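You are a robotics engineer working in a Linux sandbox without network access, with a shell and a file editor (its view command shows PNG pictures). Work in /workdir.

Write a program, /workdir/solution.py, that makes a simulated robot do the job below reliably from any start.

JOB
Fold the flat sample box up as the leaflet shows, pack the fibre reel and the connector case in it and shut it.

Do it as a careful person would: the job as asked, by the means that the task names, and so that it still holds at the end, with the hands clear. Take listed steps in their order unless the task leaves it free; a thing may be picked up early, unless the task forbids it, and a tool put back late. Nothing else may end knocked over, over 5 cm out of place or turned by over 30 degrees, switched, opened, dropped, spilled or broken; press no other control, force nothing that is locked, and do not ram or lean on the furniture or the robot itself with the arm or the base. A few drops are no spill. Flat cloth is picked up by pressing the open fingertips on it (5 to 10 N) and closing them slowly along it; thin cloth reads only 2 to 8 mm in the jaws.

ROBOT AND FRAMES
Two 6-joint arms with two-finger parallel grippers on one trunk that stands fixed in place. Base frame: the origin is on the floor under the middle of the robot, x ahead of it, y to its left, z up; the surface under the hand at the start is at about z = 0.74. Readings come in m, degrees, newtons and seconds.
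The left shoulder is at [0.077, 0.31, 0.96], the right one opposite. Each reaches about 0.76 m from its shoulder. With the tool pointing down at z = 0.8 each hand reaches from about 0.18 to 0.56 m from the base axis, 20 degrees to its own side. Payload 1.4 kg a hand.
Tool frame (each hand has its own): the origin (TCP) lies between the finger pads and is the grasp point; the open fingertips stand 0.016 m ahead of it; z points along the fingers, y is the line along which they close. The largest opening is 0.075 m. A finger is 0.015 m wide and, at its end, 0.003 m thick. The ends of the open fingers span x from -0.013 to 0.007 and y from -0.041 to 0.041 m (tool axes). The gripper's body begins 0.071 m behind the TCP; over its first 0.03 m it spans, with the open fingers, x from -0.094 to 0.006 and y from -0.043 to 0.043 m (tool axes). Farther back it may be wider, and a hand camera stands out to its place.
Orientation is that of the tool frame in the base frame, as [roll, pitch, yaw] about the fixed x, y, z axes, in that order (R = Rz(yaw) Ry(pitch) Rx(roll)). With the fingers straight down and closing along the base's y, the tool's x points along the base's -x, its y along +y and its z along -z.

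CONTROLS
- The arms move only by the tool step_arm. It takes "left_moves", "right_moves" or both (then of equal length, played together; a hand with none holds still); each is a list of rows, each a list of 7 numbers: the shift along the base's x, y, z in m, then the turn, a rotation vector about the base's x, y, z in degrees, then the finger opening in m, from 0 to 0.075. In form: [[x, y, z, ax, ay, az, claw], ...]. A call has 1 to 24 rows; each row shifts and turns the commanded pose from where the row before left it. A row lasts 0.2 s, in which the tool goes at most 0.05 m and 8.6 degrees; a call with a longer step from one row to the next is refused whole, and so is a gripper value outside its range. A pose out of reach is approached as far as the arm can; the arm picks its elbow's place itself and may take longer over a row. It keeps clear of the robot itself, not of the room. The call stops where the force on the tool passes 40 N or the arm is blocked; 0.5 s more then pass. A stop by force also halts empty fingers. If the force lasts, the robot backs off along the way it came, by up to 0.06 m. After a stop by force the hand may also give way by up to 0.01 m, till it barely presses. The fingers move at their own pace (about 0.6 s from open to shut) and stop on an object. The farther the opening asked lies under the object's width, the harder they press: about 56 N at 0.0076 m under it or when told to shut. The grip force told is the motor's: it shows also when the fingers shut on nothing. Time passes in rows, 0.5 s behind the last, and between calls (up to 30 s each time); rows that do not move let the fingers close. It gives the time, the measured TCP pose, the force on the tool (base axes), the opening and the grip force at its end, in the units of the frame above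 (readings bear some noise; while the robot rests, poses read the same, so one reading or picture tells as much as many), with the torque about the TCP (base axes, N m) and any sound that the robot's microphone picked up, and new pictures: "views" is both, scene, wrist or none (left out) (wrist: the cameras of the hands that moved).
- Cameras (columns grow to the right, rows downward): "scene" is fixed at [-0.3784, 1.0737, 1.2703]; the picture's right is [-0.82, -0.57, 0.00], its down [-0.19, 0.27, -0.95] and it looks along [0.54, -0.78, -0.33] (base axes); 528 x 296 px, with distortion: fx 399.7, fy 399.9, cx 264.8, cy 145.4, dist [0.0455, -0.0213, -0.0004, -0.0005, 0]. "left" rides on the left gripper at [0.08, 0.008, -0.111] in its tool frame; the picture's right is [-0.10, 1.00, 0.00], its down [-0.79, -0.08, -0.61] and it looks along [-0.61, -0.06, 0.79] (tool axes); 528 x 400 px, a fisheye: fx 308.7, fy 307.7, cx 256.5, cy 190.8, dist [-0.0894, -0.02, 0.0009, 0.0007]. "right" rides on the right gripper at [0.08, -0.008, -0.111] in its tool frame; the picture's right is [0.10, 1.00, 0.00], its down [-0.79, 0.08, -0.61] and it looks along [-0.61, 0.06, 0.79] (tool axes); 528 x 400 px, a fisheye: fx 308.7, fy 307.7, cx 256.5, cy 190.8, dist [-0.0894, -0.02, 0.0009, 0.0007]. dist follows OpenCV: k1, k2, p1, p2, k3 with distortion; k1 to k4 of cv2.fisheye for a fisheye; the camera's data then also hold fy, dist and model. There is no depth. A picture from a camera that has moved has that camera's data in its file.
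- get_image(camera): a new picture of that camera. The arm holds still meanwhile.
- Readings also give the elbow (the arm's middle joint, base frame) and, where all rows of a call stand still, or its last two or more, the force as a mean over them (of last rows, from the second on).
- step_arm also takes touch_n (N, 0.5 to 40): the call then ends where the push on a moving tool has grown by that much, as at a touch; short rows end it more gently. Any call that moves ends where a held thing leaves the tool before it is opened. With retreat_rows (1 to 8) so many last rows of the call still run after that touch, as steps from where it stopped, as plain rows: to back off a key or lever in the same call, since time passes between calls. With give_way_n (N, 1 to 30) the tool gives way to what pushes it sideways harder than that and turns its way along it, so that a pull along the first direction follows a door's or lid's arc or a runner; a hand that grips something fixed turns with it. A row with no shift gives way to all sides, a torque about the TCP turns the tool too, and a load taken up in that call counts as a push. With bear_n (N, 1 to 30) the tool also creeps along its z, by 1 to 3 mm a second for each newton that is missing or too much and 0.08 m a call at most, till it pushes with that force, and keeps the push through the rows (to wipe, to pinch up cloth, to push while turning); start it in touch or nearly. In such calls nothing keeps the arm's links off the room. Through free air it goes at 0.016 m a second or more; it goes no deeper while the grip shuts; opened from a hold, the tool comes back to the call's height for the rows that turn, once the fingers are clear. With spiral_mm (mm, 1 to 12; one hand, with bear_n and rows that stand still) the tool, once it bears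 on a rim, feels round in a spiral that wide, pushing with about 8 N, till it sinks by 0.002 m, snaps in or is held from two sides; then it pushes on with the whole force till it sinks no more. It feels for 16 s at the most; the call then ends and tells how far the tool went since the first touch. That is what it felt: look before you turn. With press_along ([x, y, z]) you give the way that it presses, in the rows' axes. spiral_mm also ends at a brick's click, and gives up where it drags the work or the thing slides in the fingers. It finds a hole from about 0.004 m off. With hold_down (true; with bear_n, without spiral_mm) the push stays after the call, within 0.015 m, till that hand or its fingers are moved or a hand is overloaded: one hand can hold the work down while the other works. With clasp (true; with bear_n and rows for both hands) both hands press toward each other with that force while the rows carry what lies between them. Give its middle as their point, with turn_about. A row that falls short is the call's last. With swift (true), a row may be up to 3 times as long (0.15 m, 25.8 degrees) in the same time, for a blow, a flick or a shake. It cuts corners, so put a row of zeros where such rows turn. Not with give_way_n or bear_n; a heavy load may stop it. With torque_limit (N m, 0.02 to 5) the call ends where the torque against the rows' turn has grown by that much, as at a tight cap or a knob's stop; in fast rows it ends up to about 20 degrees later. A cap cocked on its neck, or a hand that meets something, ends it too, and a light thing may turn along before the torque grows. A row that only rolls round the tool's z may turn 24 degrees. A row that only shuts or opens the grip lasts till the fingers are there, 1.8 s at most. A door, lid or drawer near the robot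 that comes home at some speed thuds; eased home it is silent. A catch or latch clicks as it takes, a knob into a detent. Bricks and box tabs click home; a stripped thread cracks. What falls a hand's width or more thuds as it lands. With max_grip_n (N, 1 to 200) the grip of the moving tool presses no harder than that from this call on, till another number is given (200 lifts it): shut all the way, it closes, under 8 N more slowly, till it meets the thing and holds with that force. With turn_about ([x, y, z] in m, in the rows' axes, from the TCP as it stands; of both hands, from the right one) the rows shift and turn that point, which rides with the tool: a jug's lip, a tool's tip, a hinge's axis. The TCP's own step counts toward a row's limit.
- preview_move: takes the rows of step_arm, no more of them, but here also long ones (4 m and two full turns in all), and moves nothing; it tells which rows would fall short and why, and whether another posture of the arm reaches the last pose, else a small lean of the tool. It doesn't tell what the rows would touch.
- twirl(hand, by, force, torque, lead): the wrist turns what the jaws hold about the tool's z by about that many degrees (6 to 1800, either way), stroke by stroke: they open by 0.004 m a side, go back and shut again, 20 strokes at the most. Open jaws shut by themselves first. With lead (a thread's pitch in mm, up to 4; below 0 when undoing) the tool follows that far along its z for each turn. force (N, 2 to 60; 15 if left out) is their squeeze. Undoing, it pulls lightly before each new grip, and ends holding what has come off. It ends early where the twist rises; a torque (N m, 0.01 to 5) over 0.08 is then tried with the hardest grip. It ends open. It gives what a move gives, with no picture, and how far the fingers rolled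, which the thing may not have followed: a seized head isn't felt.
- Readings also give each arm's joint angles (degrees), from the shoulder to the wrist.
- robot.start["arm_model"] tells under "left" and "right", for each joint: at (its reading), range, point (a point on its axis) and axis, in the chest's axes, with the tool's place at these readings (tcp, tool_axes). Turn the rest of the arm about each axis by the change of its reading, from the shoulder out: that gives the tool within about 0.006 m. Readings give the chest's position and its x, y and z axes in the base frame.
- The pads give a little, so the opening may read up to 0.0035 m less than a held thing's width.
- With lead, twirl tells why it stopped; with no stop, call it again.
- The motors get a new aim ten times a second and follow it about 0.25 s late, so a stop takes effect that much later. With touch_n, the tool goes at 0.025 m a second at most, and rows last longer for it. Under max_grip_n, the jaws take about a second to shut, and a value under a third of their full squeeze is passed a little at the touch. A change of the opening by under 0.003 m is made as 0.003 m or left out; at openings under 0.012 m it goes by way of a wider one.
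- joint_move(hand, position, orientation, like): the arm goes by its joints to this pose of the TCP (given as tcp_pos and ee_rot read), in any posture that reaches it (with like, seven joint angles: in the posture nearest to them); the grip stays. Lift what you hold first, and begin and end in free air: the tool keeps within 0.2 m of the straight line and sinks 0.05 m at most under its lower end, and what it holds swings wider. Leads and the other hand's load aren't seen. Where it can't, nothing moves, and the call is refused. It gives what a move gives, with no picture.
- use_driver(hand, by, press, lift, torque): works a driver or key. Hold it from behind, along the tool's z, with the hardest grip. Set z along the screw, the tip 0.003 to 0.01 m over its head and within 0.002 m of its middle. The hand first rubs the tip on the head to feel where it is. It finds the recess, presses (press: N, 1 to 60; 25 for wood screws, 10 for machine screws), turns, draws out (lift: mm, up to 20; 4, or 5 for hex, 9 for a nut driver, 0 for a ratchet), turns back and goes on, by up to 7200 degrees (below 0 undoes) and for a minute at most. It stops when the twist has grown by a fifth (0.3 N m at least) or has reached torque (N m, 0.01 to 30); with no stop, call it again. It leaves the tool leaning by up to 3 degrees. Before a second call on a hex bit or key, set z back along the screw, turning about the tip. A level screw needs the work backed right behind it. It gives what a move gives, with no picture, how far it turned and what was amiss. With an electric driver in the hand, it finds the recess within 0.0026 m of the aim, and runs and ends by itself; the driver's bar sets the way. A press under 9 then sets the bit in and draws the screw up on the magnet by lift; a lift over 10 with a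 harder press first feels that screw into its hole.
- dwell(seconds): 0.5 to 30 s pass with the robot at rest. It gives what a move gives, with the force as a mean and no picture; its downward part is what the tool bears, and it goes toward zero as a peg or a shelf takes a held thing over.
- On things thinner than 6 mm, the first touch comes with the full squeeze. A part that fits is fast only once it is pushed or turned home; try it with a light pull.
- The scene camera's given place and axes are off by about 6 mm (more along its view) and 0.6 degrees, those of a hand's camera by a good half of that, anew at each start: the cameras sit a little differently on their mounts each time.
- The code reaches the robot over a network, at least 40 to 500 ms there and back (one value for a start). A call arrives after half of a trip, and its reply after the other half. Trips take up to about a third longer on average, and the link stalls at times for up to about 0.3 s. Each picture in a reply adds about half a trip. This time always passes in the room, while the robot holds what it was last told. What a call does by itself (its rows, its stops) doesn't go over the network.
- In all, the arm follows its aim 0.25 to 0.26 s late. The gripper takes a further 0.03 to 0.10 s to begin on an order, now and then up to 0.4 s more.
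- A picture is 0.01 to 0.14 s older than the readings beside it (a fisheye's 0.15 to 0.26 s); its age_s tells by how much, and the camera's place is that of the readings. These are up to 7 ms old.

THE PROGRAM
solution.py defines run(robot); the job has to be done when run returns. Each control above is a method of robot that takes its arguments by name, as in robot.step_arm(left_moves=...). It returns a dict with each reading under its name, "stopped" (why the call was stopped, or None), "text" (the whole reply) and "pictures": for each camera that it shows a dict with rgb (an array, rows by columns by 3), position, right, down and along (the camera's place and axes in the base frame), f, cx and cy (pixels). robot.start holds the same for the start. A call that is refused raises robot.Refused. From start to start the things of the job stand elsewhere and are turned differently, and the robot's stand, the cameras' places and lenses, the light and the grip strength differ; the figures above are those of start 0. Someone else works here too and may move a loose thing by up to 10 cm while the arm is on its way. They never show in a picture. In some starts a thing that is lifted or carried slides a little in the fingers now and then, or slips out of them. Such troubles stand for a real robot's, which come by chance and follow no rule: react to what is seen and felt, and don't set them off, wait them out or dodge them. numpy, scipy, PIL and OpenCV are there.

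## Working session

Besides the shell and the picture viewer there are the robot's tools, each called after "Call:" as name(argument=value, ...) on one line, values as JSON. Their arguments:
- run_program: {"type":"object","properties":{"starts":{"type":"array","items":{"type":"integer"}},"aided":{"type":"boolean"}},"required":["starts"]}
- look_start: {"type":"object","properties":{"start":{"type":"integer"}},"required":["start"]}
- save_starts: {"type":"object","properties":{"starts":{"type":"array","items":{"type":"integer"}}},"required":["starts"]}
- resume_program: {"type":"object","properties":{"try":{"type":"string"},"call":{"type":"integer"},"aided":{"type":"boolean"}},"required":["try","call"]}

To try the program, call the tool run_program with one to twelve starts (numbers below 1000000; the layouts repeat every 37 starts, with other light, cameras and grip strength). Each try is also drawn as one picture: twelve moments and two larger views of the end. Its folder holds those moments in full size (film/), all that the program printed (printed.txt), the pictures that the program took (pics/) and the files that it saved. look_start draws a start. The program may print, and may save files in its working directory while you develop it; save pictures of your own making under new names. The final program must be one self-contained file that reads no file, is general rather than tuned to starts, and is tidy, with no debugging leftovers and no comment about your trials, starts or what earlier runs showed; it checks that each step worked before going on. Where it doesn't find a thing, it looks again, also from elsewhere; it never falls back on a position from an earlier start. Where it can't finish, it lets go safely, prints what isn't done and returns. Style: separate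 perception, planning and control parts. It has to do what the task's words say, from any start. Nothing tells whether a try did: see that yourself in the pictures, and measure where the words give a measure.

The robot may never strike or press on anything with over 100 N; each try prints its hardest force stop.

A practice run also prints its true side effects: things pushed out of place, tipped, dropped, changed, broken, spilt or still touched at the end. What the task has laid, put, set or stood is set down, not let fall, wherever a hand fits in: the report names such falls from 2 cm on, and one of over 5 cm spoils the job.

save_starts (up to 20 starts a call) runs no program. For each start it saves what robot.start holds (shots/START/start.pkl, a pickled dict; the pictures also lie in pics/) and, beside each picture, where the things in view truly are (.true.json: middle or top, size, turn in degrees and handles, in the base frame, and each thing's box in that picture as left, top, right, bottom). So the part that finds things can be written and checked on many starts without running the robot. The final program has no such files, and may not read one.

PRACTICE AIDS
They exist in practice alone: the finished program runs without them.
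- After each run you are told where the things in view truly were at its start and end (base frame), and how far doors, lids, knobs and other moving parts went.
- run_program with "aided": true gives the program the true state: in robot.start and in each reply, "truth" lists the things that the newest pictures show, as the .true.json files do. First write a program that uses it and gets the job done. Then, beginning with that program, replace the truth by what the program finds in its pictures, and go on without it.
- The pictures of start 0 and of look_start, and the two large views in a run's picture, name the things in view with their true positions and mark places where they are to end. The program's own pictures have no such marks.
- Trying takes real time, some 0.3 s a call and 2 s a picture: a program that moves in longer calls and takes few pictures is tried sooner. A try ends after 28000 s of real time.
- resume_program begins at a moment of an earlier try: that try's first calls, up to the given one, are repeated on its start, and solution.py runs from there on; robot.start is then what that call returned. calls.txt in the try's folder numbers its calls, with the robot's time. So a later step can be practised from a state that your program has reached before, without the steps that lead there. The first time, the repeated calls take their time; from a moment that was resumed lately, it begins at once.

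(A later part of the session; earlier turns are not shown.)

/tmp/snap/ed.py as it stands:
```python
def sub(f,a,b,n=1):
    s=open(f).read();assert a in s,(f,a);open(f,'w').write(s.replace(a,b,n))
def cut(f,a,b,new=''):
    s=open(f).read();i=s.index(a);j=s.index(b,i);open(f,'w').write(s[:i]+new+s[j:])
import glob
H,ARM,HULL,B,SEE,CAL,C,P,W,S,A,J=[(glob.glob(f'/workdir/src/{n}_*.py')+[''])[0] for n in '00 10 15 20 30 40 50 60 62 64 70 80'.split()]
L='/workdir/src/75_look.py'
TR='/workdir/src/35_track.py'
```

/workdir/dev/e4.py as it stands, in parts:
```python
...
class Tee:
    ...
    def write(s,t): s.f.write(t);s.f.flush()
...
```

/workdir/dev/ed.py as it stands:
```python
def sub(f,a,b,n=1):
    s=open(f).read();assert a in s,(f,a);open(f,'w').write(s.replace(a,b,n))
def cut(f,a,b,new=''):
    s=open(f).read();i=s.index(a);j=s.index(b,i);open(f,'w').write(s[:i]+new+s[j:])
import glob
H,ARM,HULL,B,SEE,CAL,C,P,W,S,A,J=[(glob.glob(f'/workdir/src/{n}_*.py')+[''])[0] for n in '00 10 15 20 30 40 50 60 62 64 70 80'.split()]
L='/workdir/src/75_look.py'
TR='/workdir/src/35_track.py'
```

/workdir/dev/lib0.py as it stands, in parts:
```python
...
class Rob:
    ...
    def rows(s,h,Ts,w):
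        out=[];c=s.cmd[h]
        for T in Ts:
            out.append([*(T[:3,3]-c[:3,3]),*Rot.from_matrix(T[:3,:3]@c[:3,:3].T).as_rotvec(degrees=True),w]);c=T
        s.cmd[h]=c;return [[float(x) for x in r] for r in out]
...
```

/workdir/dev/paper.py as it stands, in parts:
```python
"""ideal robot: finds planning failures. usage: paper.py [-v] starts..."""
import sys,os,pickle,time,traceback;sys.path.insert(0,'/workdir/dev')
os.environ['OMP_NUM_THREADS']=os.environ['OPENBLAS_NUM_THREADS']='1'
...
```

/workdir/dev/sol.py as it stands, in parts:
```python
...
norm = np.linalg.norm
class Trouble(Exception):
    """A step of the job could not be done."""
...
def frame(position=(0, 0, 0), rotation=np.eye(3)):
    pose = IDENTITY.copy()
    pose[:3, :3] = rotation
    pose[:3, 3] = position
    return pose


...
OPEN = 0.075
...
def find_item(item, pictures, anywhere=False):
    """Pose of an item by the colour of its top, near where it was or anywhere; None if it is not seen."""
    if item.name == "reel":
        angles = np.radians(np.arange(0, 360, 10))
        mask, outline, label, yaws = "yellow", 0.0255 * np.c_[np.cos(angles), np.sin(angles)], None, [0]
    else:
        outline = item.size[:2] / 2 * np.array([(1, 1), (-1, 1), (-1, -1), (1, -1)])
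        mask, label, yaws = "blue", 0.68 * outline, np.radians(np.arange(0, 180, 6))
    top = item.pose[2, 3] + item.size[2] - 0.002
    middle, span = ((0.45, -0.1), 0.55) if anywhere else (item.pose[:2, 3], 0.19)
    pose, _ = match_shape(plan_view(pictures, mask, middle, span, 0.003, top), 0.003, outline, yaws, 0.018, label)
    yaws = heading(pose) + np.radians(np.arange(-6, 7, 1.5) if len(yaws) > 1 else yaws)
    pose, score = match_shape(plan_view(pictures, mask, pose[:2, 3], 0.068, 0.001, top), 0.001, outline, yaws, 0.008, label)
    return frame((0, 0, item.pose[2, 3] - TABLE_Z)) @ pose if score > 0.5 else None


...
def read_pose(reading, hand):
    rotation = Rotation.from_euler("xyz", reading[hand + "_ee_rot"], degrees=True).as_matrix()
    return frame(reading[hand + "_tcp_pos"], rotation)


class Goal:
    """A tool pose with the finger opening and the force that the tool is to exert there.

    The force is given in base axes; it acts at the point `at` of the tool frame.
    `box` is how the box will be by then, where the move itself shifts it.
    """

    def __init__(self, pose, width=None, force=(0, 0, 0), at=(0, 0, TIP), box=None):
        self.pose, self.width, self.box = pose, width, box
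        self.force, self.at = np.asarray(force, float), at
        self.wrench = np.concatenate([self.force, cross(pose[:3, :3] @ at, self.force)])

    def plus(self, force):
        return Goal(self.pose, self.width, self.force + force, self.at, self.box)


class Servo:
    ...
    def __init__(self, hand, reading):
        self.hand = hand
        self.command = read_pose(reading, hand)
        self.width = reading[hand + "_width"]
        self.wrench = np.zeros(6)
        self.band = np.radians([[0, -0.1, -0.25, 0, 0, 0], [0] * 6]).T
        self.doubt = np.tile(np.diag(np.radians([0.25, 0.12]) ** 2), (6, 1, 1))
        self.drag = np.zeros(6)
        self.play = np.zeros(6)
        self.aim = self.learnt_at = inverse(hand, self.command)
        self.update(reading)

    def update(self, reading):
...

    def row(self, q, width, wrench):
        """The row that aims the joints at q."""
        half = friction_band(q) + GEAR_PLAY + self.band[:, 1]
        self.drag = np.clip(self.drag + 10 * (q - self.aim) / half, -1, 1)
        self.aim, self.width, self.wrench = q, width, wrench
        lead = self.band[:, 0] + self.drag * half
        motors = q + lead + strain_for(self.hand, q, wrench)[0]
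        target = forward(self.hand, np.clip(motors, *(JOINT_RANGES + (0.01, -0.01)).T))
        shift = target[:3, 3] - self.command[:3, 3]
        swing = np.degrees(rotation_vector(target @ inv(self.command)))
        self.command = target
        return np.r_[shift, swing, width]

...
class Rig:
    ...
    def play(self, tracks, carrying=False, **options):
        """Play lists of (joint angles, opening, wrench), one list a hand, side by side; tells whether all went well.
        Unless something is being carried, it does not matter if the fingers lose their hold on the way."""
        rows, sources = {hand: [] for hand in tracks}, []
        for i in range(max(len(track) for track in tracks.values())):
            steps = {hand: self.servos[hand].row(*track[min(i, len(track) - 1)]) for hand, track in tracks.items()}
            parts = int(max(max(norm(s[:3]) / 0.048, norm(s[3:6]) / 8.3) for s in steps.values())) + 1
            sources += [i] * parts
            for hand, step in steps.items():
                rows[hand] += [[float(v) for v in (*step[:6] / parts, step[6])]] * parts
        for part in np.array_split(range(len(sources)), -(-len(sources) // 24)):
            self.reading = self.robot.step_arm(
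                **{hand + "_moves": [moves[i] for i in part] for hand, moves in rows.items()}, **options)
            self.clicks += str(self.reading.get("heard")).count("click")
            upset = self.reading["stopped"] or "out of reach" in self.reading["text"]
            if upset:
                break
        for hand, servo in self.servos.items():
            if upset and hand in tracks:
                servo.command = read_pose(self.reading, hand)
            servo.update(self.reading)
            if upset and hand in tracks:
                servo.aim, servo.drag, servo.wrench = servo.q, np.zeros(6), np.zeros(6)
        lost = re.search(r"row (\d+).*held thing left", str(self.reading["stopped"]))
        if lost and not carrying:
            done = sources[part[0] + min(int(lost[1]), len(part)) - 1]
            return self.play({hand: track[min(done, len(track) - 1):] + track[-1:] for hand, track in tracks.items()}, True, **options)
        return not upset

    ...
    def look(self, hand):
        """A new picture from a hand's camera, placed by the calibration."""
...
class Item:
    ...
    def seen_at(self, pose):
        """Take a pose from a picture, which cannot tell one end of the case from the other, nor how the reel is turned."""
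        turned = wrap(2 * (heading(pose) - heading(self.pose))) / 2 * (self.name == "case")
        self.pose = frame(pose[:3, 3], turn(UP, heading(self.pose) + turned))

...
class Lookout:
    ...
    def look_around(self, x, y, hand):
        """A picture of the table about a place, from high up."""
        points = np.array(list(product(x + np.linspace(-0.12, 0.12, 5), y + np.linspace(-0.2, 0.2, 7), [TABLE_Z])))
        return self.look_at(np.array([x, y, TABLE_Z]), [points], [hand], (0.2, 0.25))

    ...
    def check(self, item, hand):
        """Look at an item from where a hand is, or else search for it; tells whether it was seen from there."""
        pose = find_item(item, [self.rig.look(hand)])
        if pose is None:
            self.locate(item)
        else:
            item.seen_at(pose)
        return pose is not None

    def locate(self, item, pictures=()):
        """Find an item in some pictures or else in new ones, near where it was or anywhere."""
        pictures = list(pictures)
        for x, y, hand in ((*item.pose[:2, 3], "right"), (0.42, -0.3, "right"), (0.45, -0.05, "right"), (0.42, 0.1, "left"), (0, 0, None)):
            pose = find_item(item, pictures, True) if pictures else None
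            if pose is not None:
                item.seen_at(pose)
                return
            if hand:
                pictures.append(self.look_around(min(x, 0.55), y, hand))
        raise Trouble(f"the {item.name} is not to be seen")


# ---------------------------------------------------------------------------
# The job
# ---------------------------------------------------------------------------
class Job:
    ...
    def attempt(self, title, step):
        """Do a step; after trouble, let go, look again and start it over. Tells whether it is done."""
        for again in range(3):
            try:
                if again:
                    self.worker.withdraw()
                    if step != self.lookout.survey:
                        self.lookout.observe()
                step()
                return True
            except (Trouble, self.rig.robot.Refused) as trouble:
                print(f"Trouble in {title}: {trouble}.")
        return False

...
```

```bash
cd /workdir && sed -n 150,224p src/30_see.py && cat dev/h.py
```

```text
        def misfit(x):
            pixels = pictures[0].project(apply(view(x), points))
            errors = [((pixels - seen) * normals).sum(1) * hit for seen, normals, hit in found]
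            return np.r_[np.concatenate(errors) * 10 / reach, x[:3] / 0.005, x[3:] / 0.006]

        change = least_squares(misfit, change, loss="soft_l1", x_scale=0.001).x
    return nominal @ from_vector(change)


def _blank_lines():
    """The flat blank's outer edge and its creases, as points with directions."""
    half = [(0, -168), (29, -168), (31, -170.8), (63, -170.8), (65, -168), (81.3, -168),
            (83.5, -129), (89.5, -129), (117, -129), (127.5, -107), (127.5, -74), (129.5, -73),
            (129.5, 73), (127.5, 74), (127.5, 103), (117, 124), (89.5, 124), (85, 125.5),
            (92, 129), (102, 138), (110.5, 149.5), (117.2, 163), (117.2, 243.5), (83, 255.7),
            (82.2, 262), (78.5, 262.6), (65, 297.5), (0, 297.5)]
    ring = np.array([(x, y, 3) for x, y in half + [(-x, y) for x, y in half[-2:0:-1]]]) / 1000
    creases = [((-0.078, y), (0.078, y)) for y in (HALF_Y, LID_Y, FLAP_Y)]
    for s in (1, -1):
        creases += [((s * HALF_X, -0.07), (s * HALF_X, 0.07)), ((s * WING_X, 0.13), (s * WING_X, 0.25))]
        creases += [((s * 0.092, y), (s * 0.125, y)) for y in (-EAR_Y, EAR_Y)]
    creases = [[(*end, CARD) for end in crease] for crease in creases]
    return ring, along_segments(zip(ring, np.roll(ring, -1, 0))), along_segments(creases)


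BLANK_RING, BLANK_EDGE, BLANK_CREASES = _blank_lines()


def plan_view(pictures, mask, middle, span, cell, height):
    """Votes on a square grid over the table: 1 where a mask is set, -1 where anything else is in sight.
    Returns the votes and the place of the first cell."""
    steps = np.arange(-span, span, cell)
    grid = np.stack(np.meshgrid(middle[0] + steps, middle[1] + steps, [height], indexing="ij"), -1)[:, :, 0]
    votes, views = np.zeros((2, *grid.shape[:2]), np.float32)
    for picture in pictures:
        pixels = picture.pixels(grid)
        seen = picture.shows(pixels) * (1 - picture.sample(picture.hidden.astype(np.float32), pixels))
        seen /= norm(grid - picture.pose[:3, 3], axis=-1) ** 2
        votes += seen * (2 * picture.sample(getattr(picture, mask).astype(np.float32), pixels) - 1)
        views += seen
    return votes / (views + 0.1), grid[0, 0, :2]


def match_shape(view, cell, outline, yaws, rim, ignored=None):
    """The pose in which an outline fits a plan view best, and how well (0 to 1)."""
    votes, first = view
    half, best = int((norm(outline, axis=1).max() + rim) / cell) + 1, (None, -1)

    def filled(points, yaw):
        corners = (points @ turn(UP, yaw)[:2, :2].T / cell + half)[:, ::-1]
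        return cv2.fillPoly(np.zeros((2 * half + 1,) * 2, np.uint8), [np.round(16 * corners).astype(np.int32)], 1, shift=4)

    for yaw in yaws:
        shape = filled(outline, yaw)
        around = cv2.dilate(shape, cv2.getStructuringElement(cv2.MORPH_ELLIPSE, (2 * int(rim / cell) + 1,) * 2)) - shape
        if ignored is not None:
            shape -= filled(ignored, yaw)
        template = np.float32(shape / shape.sum() - around / around.sum()) / 2
        score = cv2.matchTemplate(votes, template, cv2.TM_CCORR)
        index = np.unravel_index(score.argmax(), score.shape)
        if score[index] > best[1]:
            best = on_table(*(first + cell * (np.array(index) + half)), yaw), score[index]
    return best


def search_blank(pictures, near=None):
    """Rough pose of the flat blank, anywhere or near a guess, and how well it fits (0 to 1)."""
    if near is None:
        middle, span, yaws = (0.45, 0.15), 0.68, np.radians(np.arange(0, 360, 3))
    else:
        middle, span, yaws = near[:2, 3], 0.41, heading(near) + np.radians(np.arange(-12, 13, 1.5))
    return match_shape(plan_view(pictures, "card", middle, span, 0.004, TABLE_Z + CARD), 0.004, BLANK_RING[:, :2], yaws, 0.035)


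import sys,os,glob,pickle,time,traceback
import numpy as np
import sol
from sol import *
np.set_printoptions(suppress=True,linewidth=200,precision=4)
SHORT={'left side':'sL','right side':'sR','left front ear':'feL','right front ear':'feR','left back ear':'beL','right back ear':'beR','front wall':'fr','wall top':'rim','inner wall':'in','back wall':'bk','lid':'lid','lid flap':'flap','left lid wing':'wL','right lid wing':'wR'}
class Spy:
    def __init__(s,robot): s.r=robot;s.start=robot.start;s.Refused=robot.Refused;s.n=0;s.log=[];s.last=robot.start;s.truth={};s.note(robot.start)
    def note(s,r):
        s.fresh={t['name']:t for t in r.get('truth',[])};s.truth.update(s.fresh)
    nbad=0
    def bad(s,r):
        print('  !!',s.n,r.get('stopped'),[l[:5]+l[58:220] for l in r['text'].split('\n') if 'out of reach' in l]);s.nbad+=1
        if s.nbad>s.maxbad: raise SystemExit('too many')
    maxbad=6
    def __getattr__(s,name):
        def call(**kw):
            r=getattr(s.r,name)(**kw);s.n+=1;s.note(r)
            if 'left_tcp_pos' in r and name!='preview_move': s.last=r
            rig=getattr(s,'__dict__').get('rig')
            s.log.append((s.n,name,kw,{k:v for k,v in r.items() if k!='pictures' or True},{h:(v.aim.copy(),v.q.copy(),rig.model(h).errors.copy(),v.play.copy()) for h,v in rig.servos.items()} if rig else None))
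            if r.get('stopped') or ('out of reach' in r.get('text','') and name!='preview_move'): s.bad(r)
            for k in r:
                if 'sound' in k or 'heard' in k: print('  ~~',s.n,k,r[k])
            if 'click' in r.get('text',''): print('  ~~click',s.n)
            return r
        return call
SPY=None
def st(label=''):
    T=SPY.fresh;o=[f"{SHORT[n[16:]]}={t['now']:.0f}" for n,t in sorted(T.items()) if n[16:] in SHORT and abs(t['now'])>.6]
    b=T.get('flat sample box')
    print(f'[{SPY.n}] {label}:',' '.join(o),'|',(b['centre'],b['yaw'],b['tilt']) if b else '',flush=True)
def truebox():
    import common;return common.boxpose(SPY.fresh if 'flat sample box' in SPY.fresh else SPY.truth)
def ck(obj,label):
    rig=obj if isinstance(obj,Rig) else obj.rig
    r=rig.robot;rig.robot=None
    pickle.dump((SPY.n,SPY.last['time_s'],SPY.last['left_tcp_pos'],SPY.last['right_tcp_pos'],obj,SPY.truth),open(f'ck_{label}.pkl','wb'));rig.robot=r
    print(f'CK {label} call {SPY.n}',flush=True)
def begin(robot):
    global SPY
    SPY=Spy(robot)
    if robot.start['time_s']==0: return SPY,None,None
    for f in sorted(glob.glob('/workdir/runs/*/ck_*.pkl'),reverse=True):
        try: n,t,l,r,obj,T=pickle.load(open(f,'rb'))
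        except Exception: continue
        if 'left_tcp_pos' in robot.start and abs(t-robot.start['time_s'])<3 and np.allclose(l,robot.start['left_tcp_pos'],atol=3e-3) and np.allclose(r,robot.start['right_tcp_pos'],atol=3e-3):
            SPY.n=n;SPY.truth={**T,**SPY.truth};rig=obj if isinstance(obj,Rig) else obj.rig;rig.robot=SPY;SPY.rig=rig
            print('resumed',f[14:]);return SPY,obj,os.path.basename(f)[3:-4]
    raise SystemExit("no checkpoint %s"%[robot.start.get(k) for k in("time_s","left_tcp_pos","right_tcp_pos")])
def finish(): pickle.dump(SPY.log,open('log.pkl','wb'))
def snap(*cams):
    for c in cams or('scene',): SPY.get_image(camera=c)
```

```bash
cd /workdir && cat > /tmp/e.py <<'EOF'
import sys; sys.path.insert(0,'/workdir/dev')
from ed import *
sub(C,"        self.width = reading[hand + \"_width\"]\n        self.wrench","        self.width = min(reading[hand + \"_width\"], OPEN)\n        self.wrench")
sub(C,"return np.r_[shift, swing, width]","return np.r_[shift, swing, np.clip(width, 0, OPEN)]")
sub(C,"""    def row(self, q, width, wrench):""","""    def restart(self, reading):
        \"\"\"After a stop, go on from where the arm is.\"\"\"
        self.command = read_pose(reading, self.hand)
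        self.update(reading)
        self.aim, self.drag, self.wrench = self.q, np.zeros(6), np.zeros(6)

    def row(self, q, width, wrench):""")
cut(C,"        rows, sources = {hand: [] for hand in tracks}, []","        lost = re.search",'''        rows, sources = {hand: [] for hand in tracks}, []
        commands = {hand: self.servos[hand].command for hand in tracks}
        for i in range(max(len(track) for track in tracks.values())):
            steps = {hand: self.servos[hand].row(*track[min(i, len(track) - 1)]) for hand, track in tracks.items()}
            parts = int(max(max(norm(s[:3]) / 0.048, norm(s[3:6]) / 8.3) for s in steps.values())) + 1
            sources += [i] * parts
            for hand, step in steps.items():
                rows[hand] += [[float(v) for v in (*step[:6] / parts, step[6])]] * parts
        for part in np.array_split(range(len(sources)), -(-len(sources) // 24)):
            try:
                self.reading = self.robot.step_arm(
                    **{hand + "_moves": [moves[i] for i in part] for hand, moves in rows.items()}, **options)
            except self.robot.Refused as refusal:
                for hand, command in commands.items():
                    self.servos[hand].restart(self.reading)
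                    self.servos[hand].command = reduce(after_row, rows[hand][:part[0]], command)
                raise Trouble(f"a move was refused ({refusal})")
            self.clicks += str(self.reading.get("heard")).count("click")
            upset = self.reading["stopped"] or "out of reach" in self.reading["text"]
            if upset:
                break
        for hand, servo in self.servos.items():
            (servo.restart if upset and hand in tracks else servo.update)(self.reading)
''')
sub(C,"class Goal:",'''def after_row(pose, row):
    """The commanded pose after a row of step_arm."""
    return frame(pose[:3, 3] + row[:3], Rotation.from_rotvec(row[3:6], degrees=True).as_matrix() @ pose[:3, :3])


class Goal:''')
sub(J,"except (Trouble, self.rig.robot.Refused) as trouble:","except Trouble as trouble:")
sub(SEE,'''    """Pose of an item by the colour of its top, near where it was or anywhere; None if it is not seen."""''','''    """Pose of an item by the colour of its top, near where it was or anywhere, and how well it fits (0 to 1)."""''')
sub(SEE,"@ pose if score > 0.5 else None","@ pose, score")
cut(L,"        pose = find_item(item, [self.rig.look(hand)])","    def locate",'''        pose, score = find_item(item, [self.rig.look(hand)])
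        if score > 0.5:
            item.seen_at(pose)
        else:
            self.locate(item)
        return score > 0.5

''')
s=open(L).read();i=s.index("    def locate");s=s[:i]+'''    def locate(self, item, pictures=()):
        """Find an item in some pictures or else in new ones: where it was or seems to be, and then anywhere."""
        pictures = list(pictures)
        pose, score = find_item(item, pictures, True) if pictures else (item.pose, 0)
        x, y = (pose if score > 0.3 else item.pose)[:2, 3]
        for place in ((min(x, 0.55), y, "right"), (0.42, -0.3, "right"), (0.45, -0.05, "right"), (0.42, 0.1, "left")):
            if score > 0.5:
                break
            pictures.append(self.look_around(*place))
            pose, score = max((find_item(item, seen, True) for seen in (pictures, pictures[-1:])), key=lambda found: found[1])
        if score < 0.35:
            raise Trouble(f"the {item.name} is not to be seen")
        item.seen_at(pose)

'''
open(L,'w').write(s)
EOF
python3 /tmp/e.py; sed -n 1,40p src/00_head.py; grep -n "find_item" dev/*.py | grep -v "^dev/sol.py" | head; grep -n "Refused" src/*.py dev/paper.py
```

```text
"""Fold the flat sample box, pack the fibre reel and the connector case, and shut the lid.

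Parts: geometry, models of the arm and of the box, perception, calibration, control,
planning, and the job itself. Lengths are in metres, poses are 4x4 matrices.
"""
import math
import re
from contextlib import contextmanager, suppress
from copy import copy
from functools import partial
from itertools import product

import cv2
import numpy as np
from scipy.ndimage import map_coordinates, maximum_filter1d
from scipy.optimize import least_squares
from scipy.spatial import ConvexHull
from scipy.spatial.distance import cdist
from scipy.spatial.transform import Rotation

HANDS = ("left", "right")
TABLE_Z = 0.74
UP = np.array([0.0, 0.0, 1.0])
IDENTITY = np.eye(4)
inv = np.linalg.inv
norm = np.linalg.norm


class Trouble(Exception):
    """A step of the job could not be done."""


# ---------------------------------------------------------------------------
# Geometry
# ---------------------------------------------------------------------------

def turn(axis, angle):
    """Rotation matrix about a unit axis, angle in radians."""
    x, y, z = map(float, axis)
    c, s = math.cos(angle), math.sin(angle)
dev/paper.py:18:            else: it[k]=find_item(Item(k,on_table(.45,-.2,0)),list(P.values()),True);print(n,'no truth for',k,it[k] is not None)
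dev/paper.py:64:sol.find_item=lambda item,p,anywhere=False:S['items'][item.name] if anywhere else item.pose
src/50_ctl.py:138:            except self.robot.Refused as refusal:
dev/paper.py:25:    Refused=KeyError
```

```bash
cd /workdir && cat > /tmp/e.py <<'EOF'
import sys; sys.path.insert(0,'/workdir/dev')
from ed import *
sub(J,"except Trouble as trouble:","except (Trouble, self.rig.robot.Refused) as trouble:")
sub(H,"from functools import partial","from functools import partial, reduce")
f='/workdir/dev/paper.py'
sub(f,"list(P.values()),True);print","list(P.values()),True)[0];print")
sub(f,"sol.find_item=lambda item,p,anywhere=False:S['items'][item.name] if anywhere else item.pose","sol.find_item=lambda item,p,anywhere=False:(S['items'][item.name] if anywhere else item.pose,1)")
EOF
python3 /tmp/e.py; python3 build.py; cat build.py; cat dev/paper.py; time python3 dev/paper.py 14
```

```text
import glob
src=''.join(open(f).read() for f in sorted(glob.glob('/workdir/src/*.py')))
open('/workdir/dev/sol.py','w').write(src.rstrip()+'\n')
"""ideal robot: finds planning failures. usage: paper.py [-v] starts..."""
import sys,os,pickle,time,traceback;sys.path.insert(0,'/workdir/dev')
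os.environ['OMP_NUM_THREADS']=os.environ['OPENBLAS_NUM_THREADS']='1'
import numpy as np,sol,common
from sol import *
from dj import fmt
np.set_printoptions(suppress=True,linewidth=200,precision=3)
V='-v' in sys.argv
def layout(n):
    f=f'/tmp/lay{n}.pkl'
    if not os.path.exists(f):
        st=pickle.load(open(f'/workdir/shots/{n}/start.pkl','rb'));T=common.truth(n)
        P={k:Picture(v) for k,v in st['pictures'].items()}
        edge=find_edge([P['left'],P['right']])[0];leaf=find_leaflet([P['scene']])[0]
        it={}
        for k,w in(('reel','fibre reel'),('case','connector case')):
            if w in T: it[k]=on_table(*T[w]['centre'][:2],np.radians(T[w]['yaw']))
            else: it[k]=find_item(Item(k,on_table(.45,-.2,0)),list(P.values()),True)[0];print(n,'no truth for',k,it[k] is not None)
        box=common.boxpose(T) if 'flat sample box' in T else search_blank(list(P.values()))[0]
        pickle.dump((st,edge,leaf,it,box),open(f,'wb'))
    return pickle.load(open(f,'rb'))
class Bot:
    def __init__(s,st): s.start=st
    def dwell(s,seconds): pass
    Refused=KeyError
class Pic:
    pass
LOG=[];S={}
def play(s,tracks,carrying=False,**o):
    S['rows']+=max(map(len,tracks.values()));S['calls']+=1
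    pl=S['job'].planner
    n=max(map(len,tracks.values()))
    for i in list(range(0,n,3))+[n-1]:
        for h,t in tracks.items():
            q,w,wr=t[min(i,len(t)-1)];v=s.servos[h];v.aim=v.q=q;v.width=w;v.wrench=wr;v.strain=strain_for(h,q,wr)[0]
        P={h:pl.parked(h) for h in HANDS}
        g={'arms':gap_between(P['left'].balls,P['right'].balls),'guard':gap_between(P['left'].sent,P['right'].sent)-.012}
        for h in tracks:
            g['leaf']=min(g.get('leaf',1),pl.room.leaflet_gap(P[h].balls));g['body']=min(g.get('body',1),min(gap_to_block(P[h].sent,*b) for b in BODY_BLOCKS)-.01)
            g['item']=min([g.get('item',1)]+[it.gap(P[h].balls)+.003 for it in pl.items.values() if it is not S.get('item')])
        for k,x in g.items():
            if x<0: S['hits'][S['step'],k]=min(S['hits'].get((S['step'],k),0),round(1000*x))
    s.clicks+=2
    return True
Rig.play=play
Rig.width=lambda s,h:max(s.servos[h].width,S['item'].size[1] if S.get('item') and S.get('held') else .003)
Rig.settle=lambda s,*a,**k:None
Servo.learn=lambda s:None
_dn=Job.draw_near
def dn(s,item):
    S['item']=item;S['moves']+=1
    l=Lookout.locate;Lookout.locate=lambda s,i,p=():None
    try: _dn(s,item)
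    finally: S['item']=None;Lookout.locate=l
Job.draw_near=dn
def look(s,h):
    p=Pic();p.hand=h;p.pose=s.camera(h,s.servos[h].q);return p
Rig.look=look
class FT:
    def __init__(s,before,expected,*a): s.box=expected;s.doubts={n:1 for n in CREASES}
    def fit(s,p): return s
    def quality(s,n=None): return 1
sol.Tracker=FT
sol.find_item=lambda item,p,anywhere=False:(S['items'][item.name] if anywhere else item.pose,1)
sol.plan_view=lambda *a:(np.ones((200,200),np.float32),np.array([.15,-.67]))
_tr=Worker.transfer
def tr(s,m):
    S['item']=m.item;S['held']=True
    try: return _tr(s,m)
    finally: S['item']=None;S['held']=False
Worker.transfer=tr
def note(s,*w):
    if w[0] in('plan','position','transfer'):
        if V: print('  ',*map(fmt,w))
        if w[0] in('plan','transfer'): S['worst']=min(S['worst'],w[2])
        if w[0]=='position' and w[2] is not None: S['moves']+=1
        if w[0]=='transfer' and w[5]>60: S['high']=max(S.get('high',0),round(w[5]))
Worker.note=note
def make(n):
    st,edge,leaf,it,box=layout(n);edge[0,3]=min(edge[0,3],box[0,3]-.13,*[p[0,3]-.05 for p in it.values()]);job=Job(Bot(st));pl=job.planner;pl.room=Room(edge,leaf);pl.box=Box(box)
    S.clear();S.update(job=job,rows=0,calls=0,hits={},items=it,step=0)
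    for v in job.rig.servos.values(): v.strain=np.zeros(6)
    for h in HANDS: job.worker.retire(h)
    job.lookout.pictures=[0]
    S['hits']={}
    return job
def one(n,upto=99):
    job=make(n);out=[];c0=time.process_time();b=job.box.pose;r=job.planner.room
    head=f"{n}: {b[0,3]:.2f},{b[1,3]:.2f},{np.degrees(heading(b)):.0f} e{r.edge[0,3]:.2f} L{r.leaflet[0,3]:.2f},{r.leaflet[1,3]:.2f} |"
    for i,(name,f) in enumerate(job.steps()):
        if i==0: continue
        if i>upto: break
        S.update(step=i,worst=99,moves=0)
        if V: print('==',i,name)
        try: f()
        except Trouble as e:
            out.append(f'FAIL {i} {e}');
            if V: traceback.print_exc(limit=-4)
            break
        except Exception as e: out.append(f'CRASH {i} '+traceback.format_exc(limit=-1)[35:].replace('\n',' ')[:200]);break
        if S['worst']<5 or S['moves']: out.append(f"{i}:{'m'*S['moves']}"+(f"{S['worst']:.0f}" if S['worst']<5 else ''))
    print(head,*out,f"| {S['calls']}c {S['rows']//5}s cpu{time.process_time()-c0:.0f}",*[f'{k[1]}{k[0]}:{v}' for k,v in S['hits'].items()],f"high{S['high']}" if 'high' in S else '',flush=True)
    return job
if __name__=='__main__':
    A=[a for a in sys.argv[1:] if a[0]!='-'];upto=next((int(a[2:]) for a in sys.argv if a[:2]=='-u'),99)
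    N=[int(a) for a in A] or range(37)
    if len(N)==1: one(N[0],upto)
    else:
        from multiprocessing import Pool
        Pool(2).starmap(one,[(n,upto) for n in N],1)
def table(job,steps,focus,yaws=None,xs=np.arange(.29,.53,.03),ys=(-.12,-.05,.02,.09,.16,.23),mover=True):
    t=job.tactics;b=job.box
    for yaw in yaws or [np.degrees(heading(b.pose))]:
        print('yaw',round(yaw),'cols y',ys)
        for x in xs:
            row=[]
            for y in ys:
                p=on_table(x,y,np.radians(yaw))@frame((-focus[0],-focus[1],0));c=b.at(p);r=t.room_for(c)
                row.append(f'r{1000*r:.0f}' if r<.012 else '/'.join(f'{max(-99,1000*m(c,n).worth):.0f}' for m,n in steps)+(f'|{max(-99,1000*t.mover(b,p)[0]):.0f}' if mover else ''))
            print(f'{x:.2f}',*[f'{s:>11}' for s in row])
14: 0.50,0.24,-156 e0.33 L0.77,0.15 | 1:m4 2:m 4:m 5:m 6:m 8:m 10:m 11:m 12:m 13:2 14:mm 15:m | 447c 961s cpu83 high90
real	1m23.085s
user	1m22.982s
sys	0m0.060s
```

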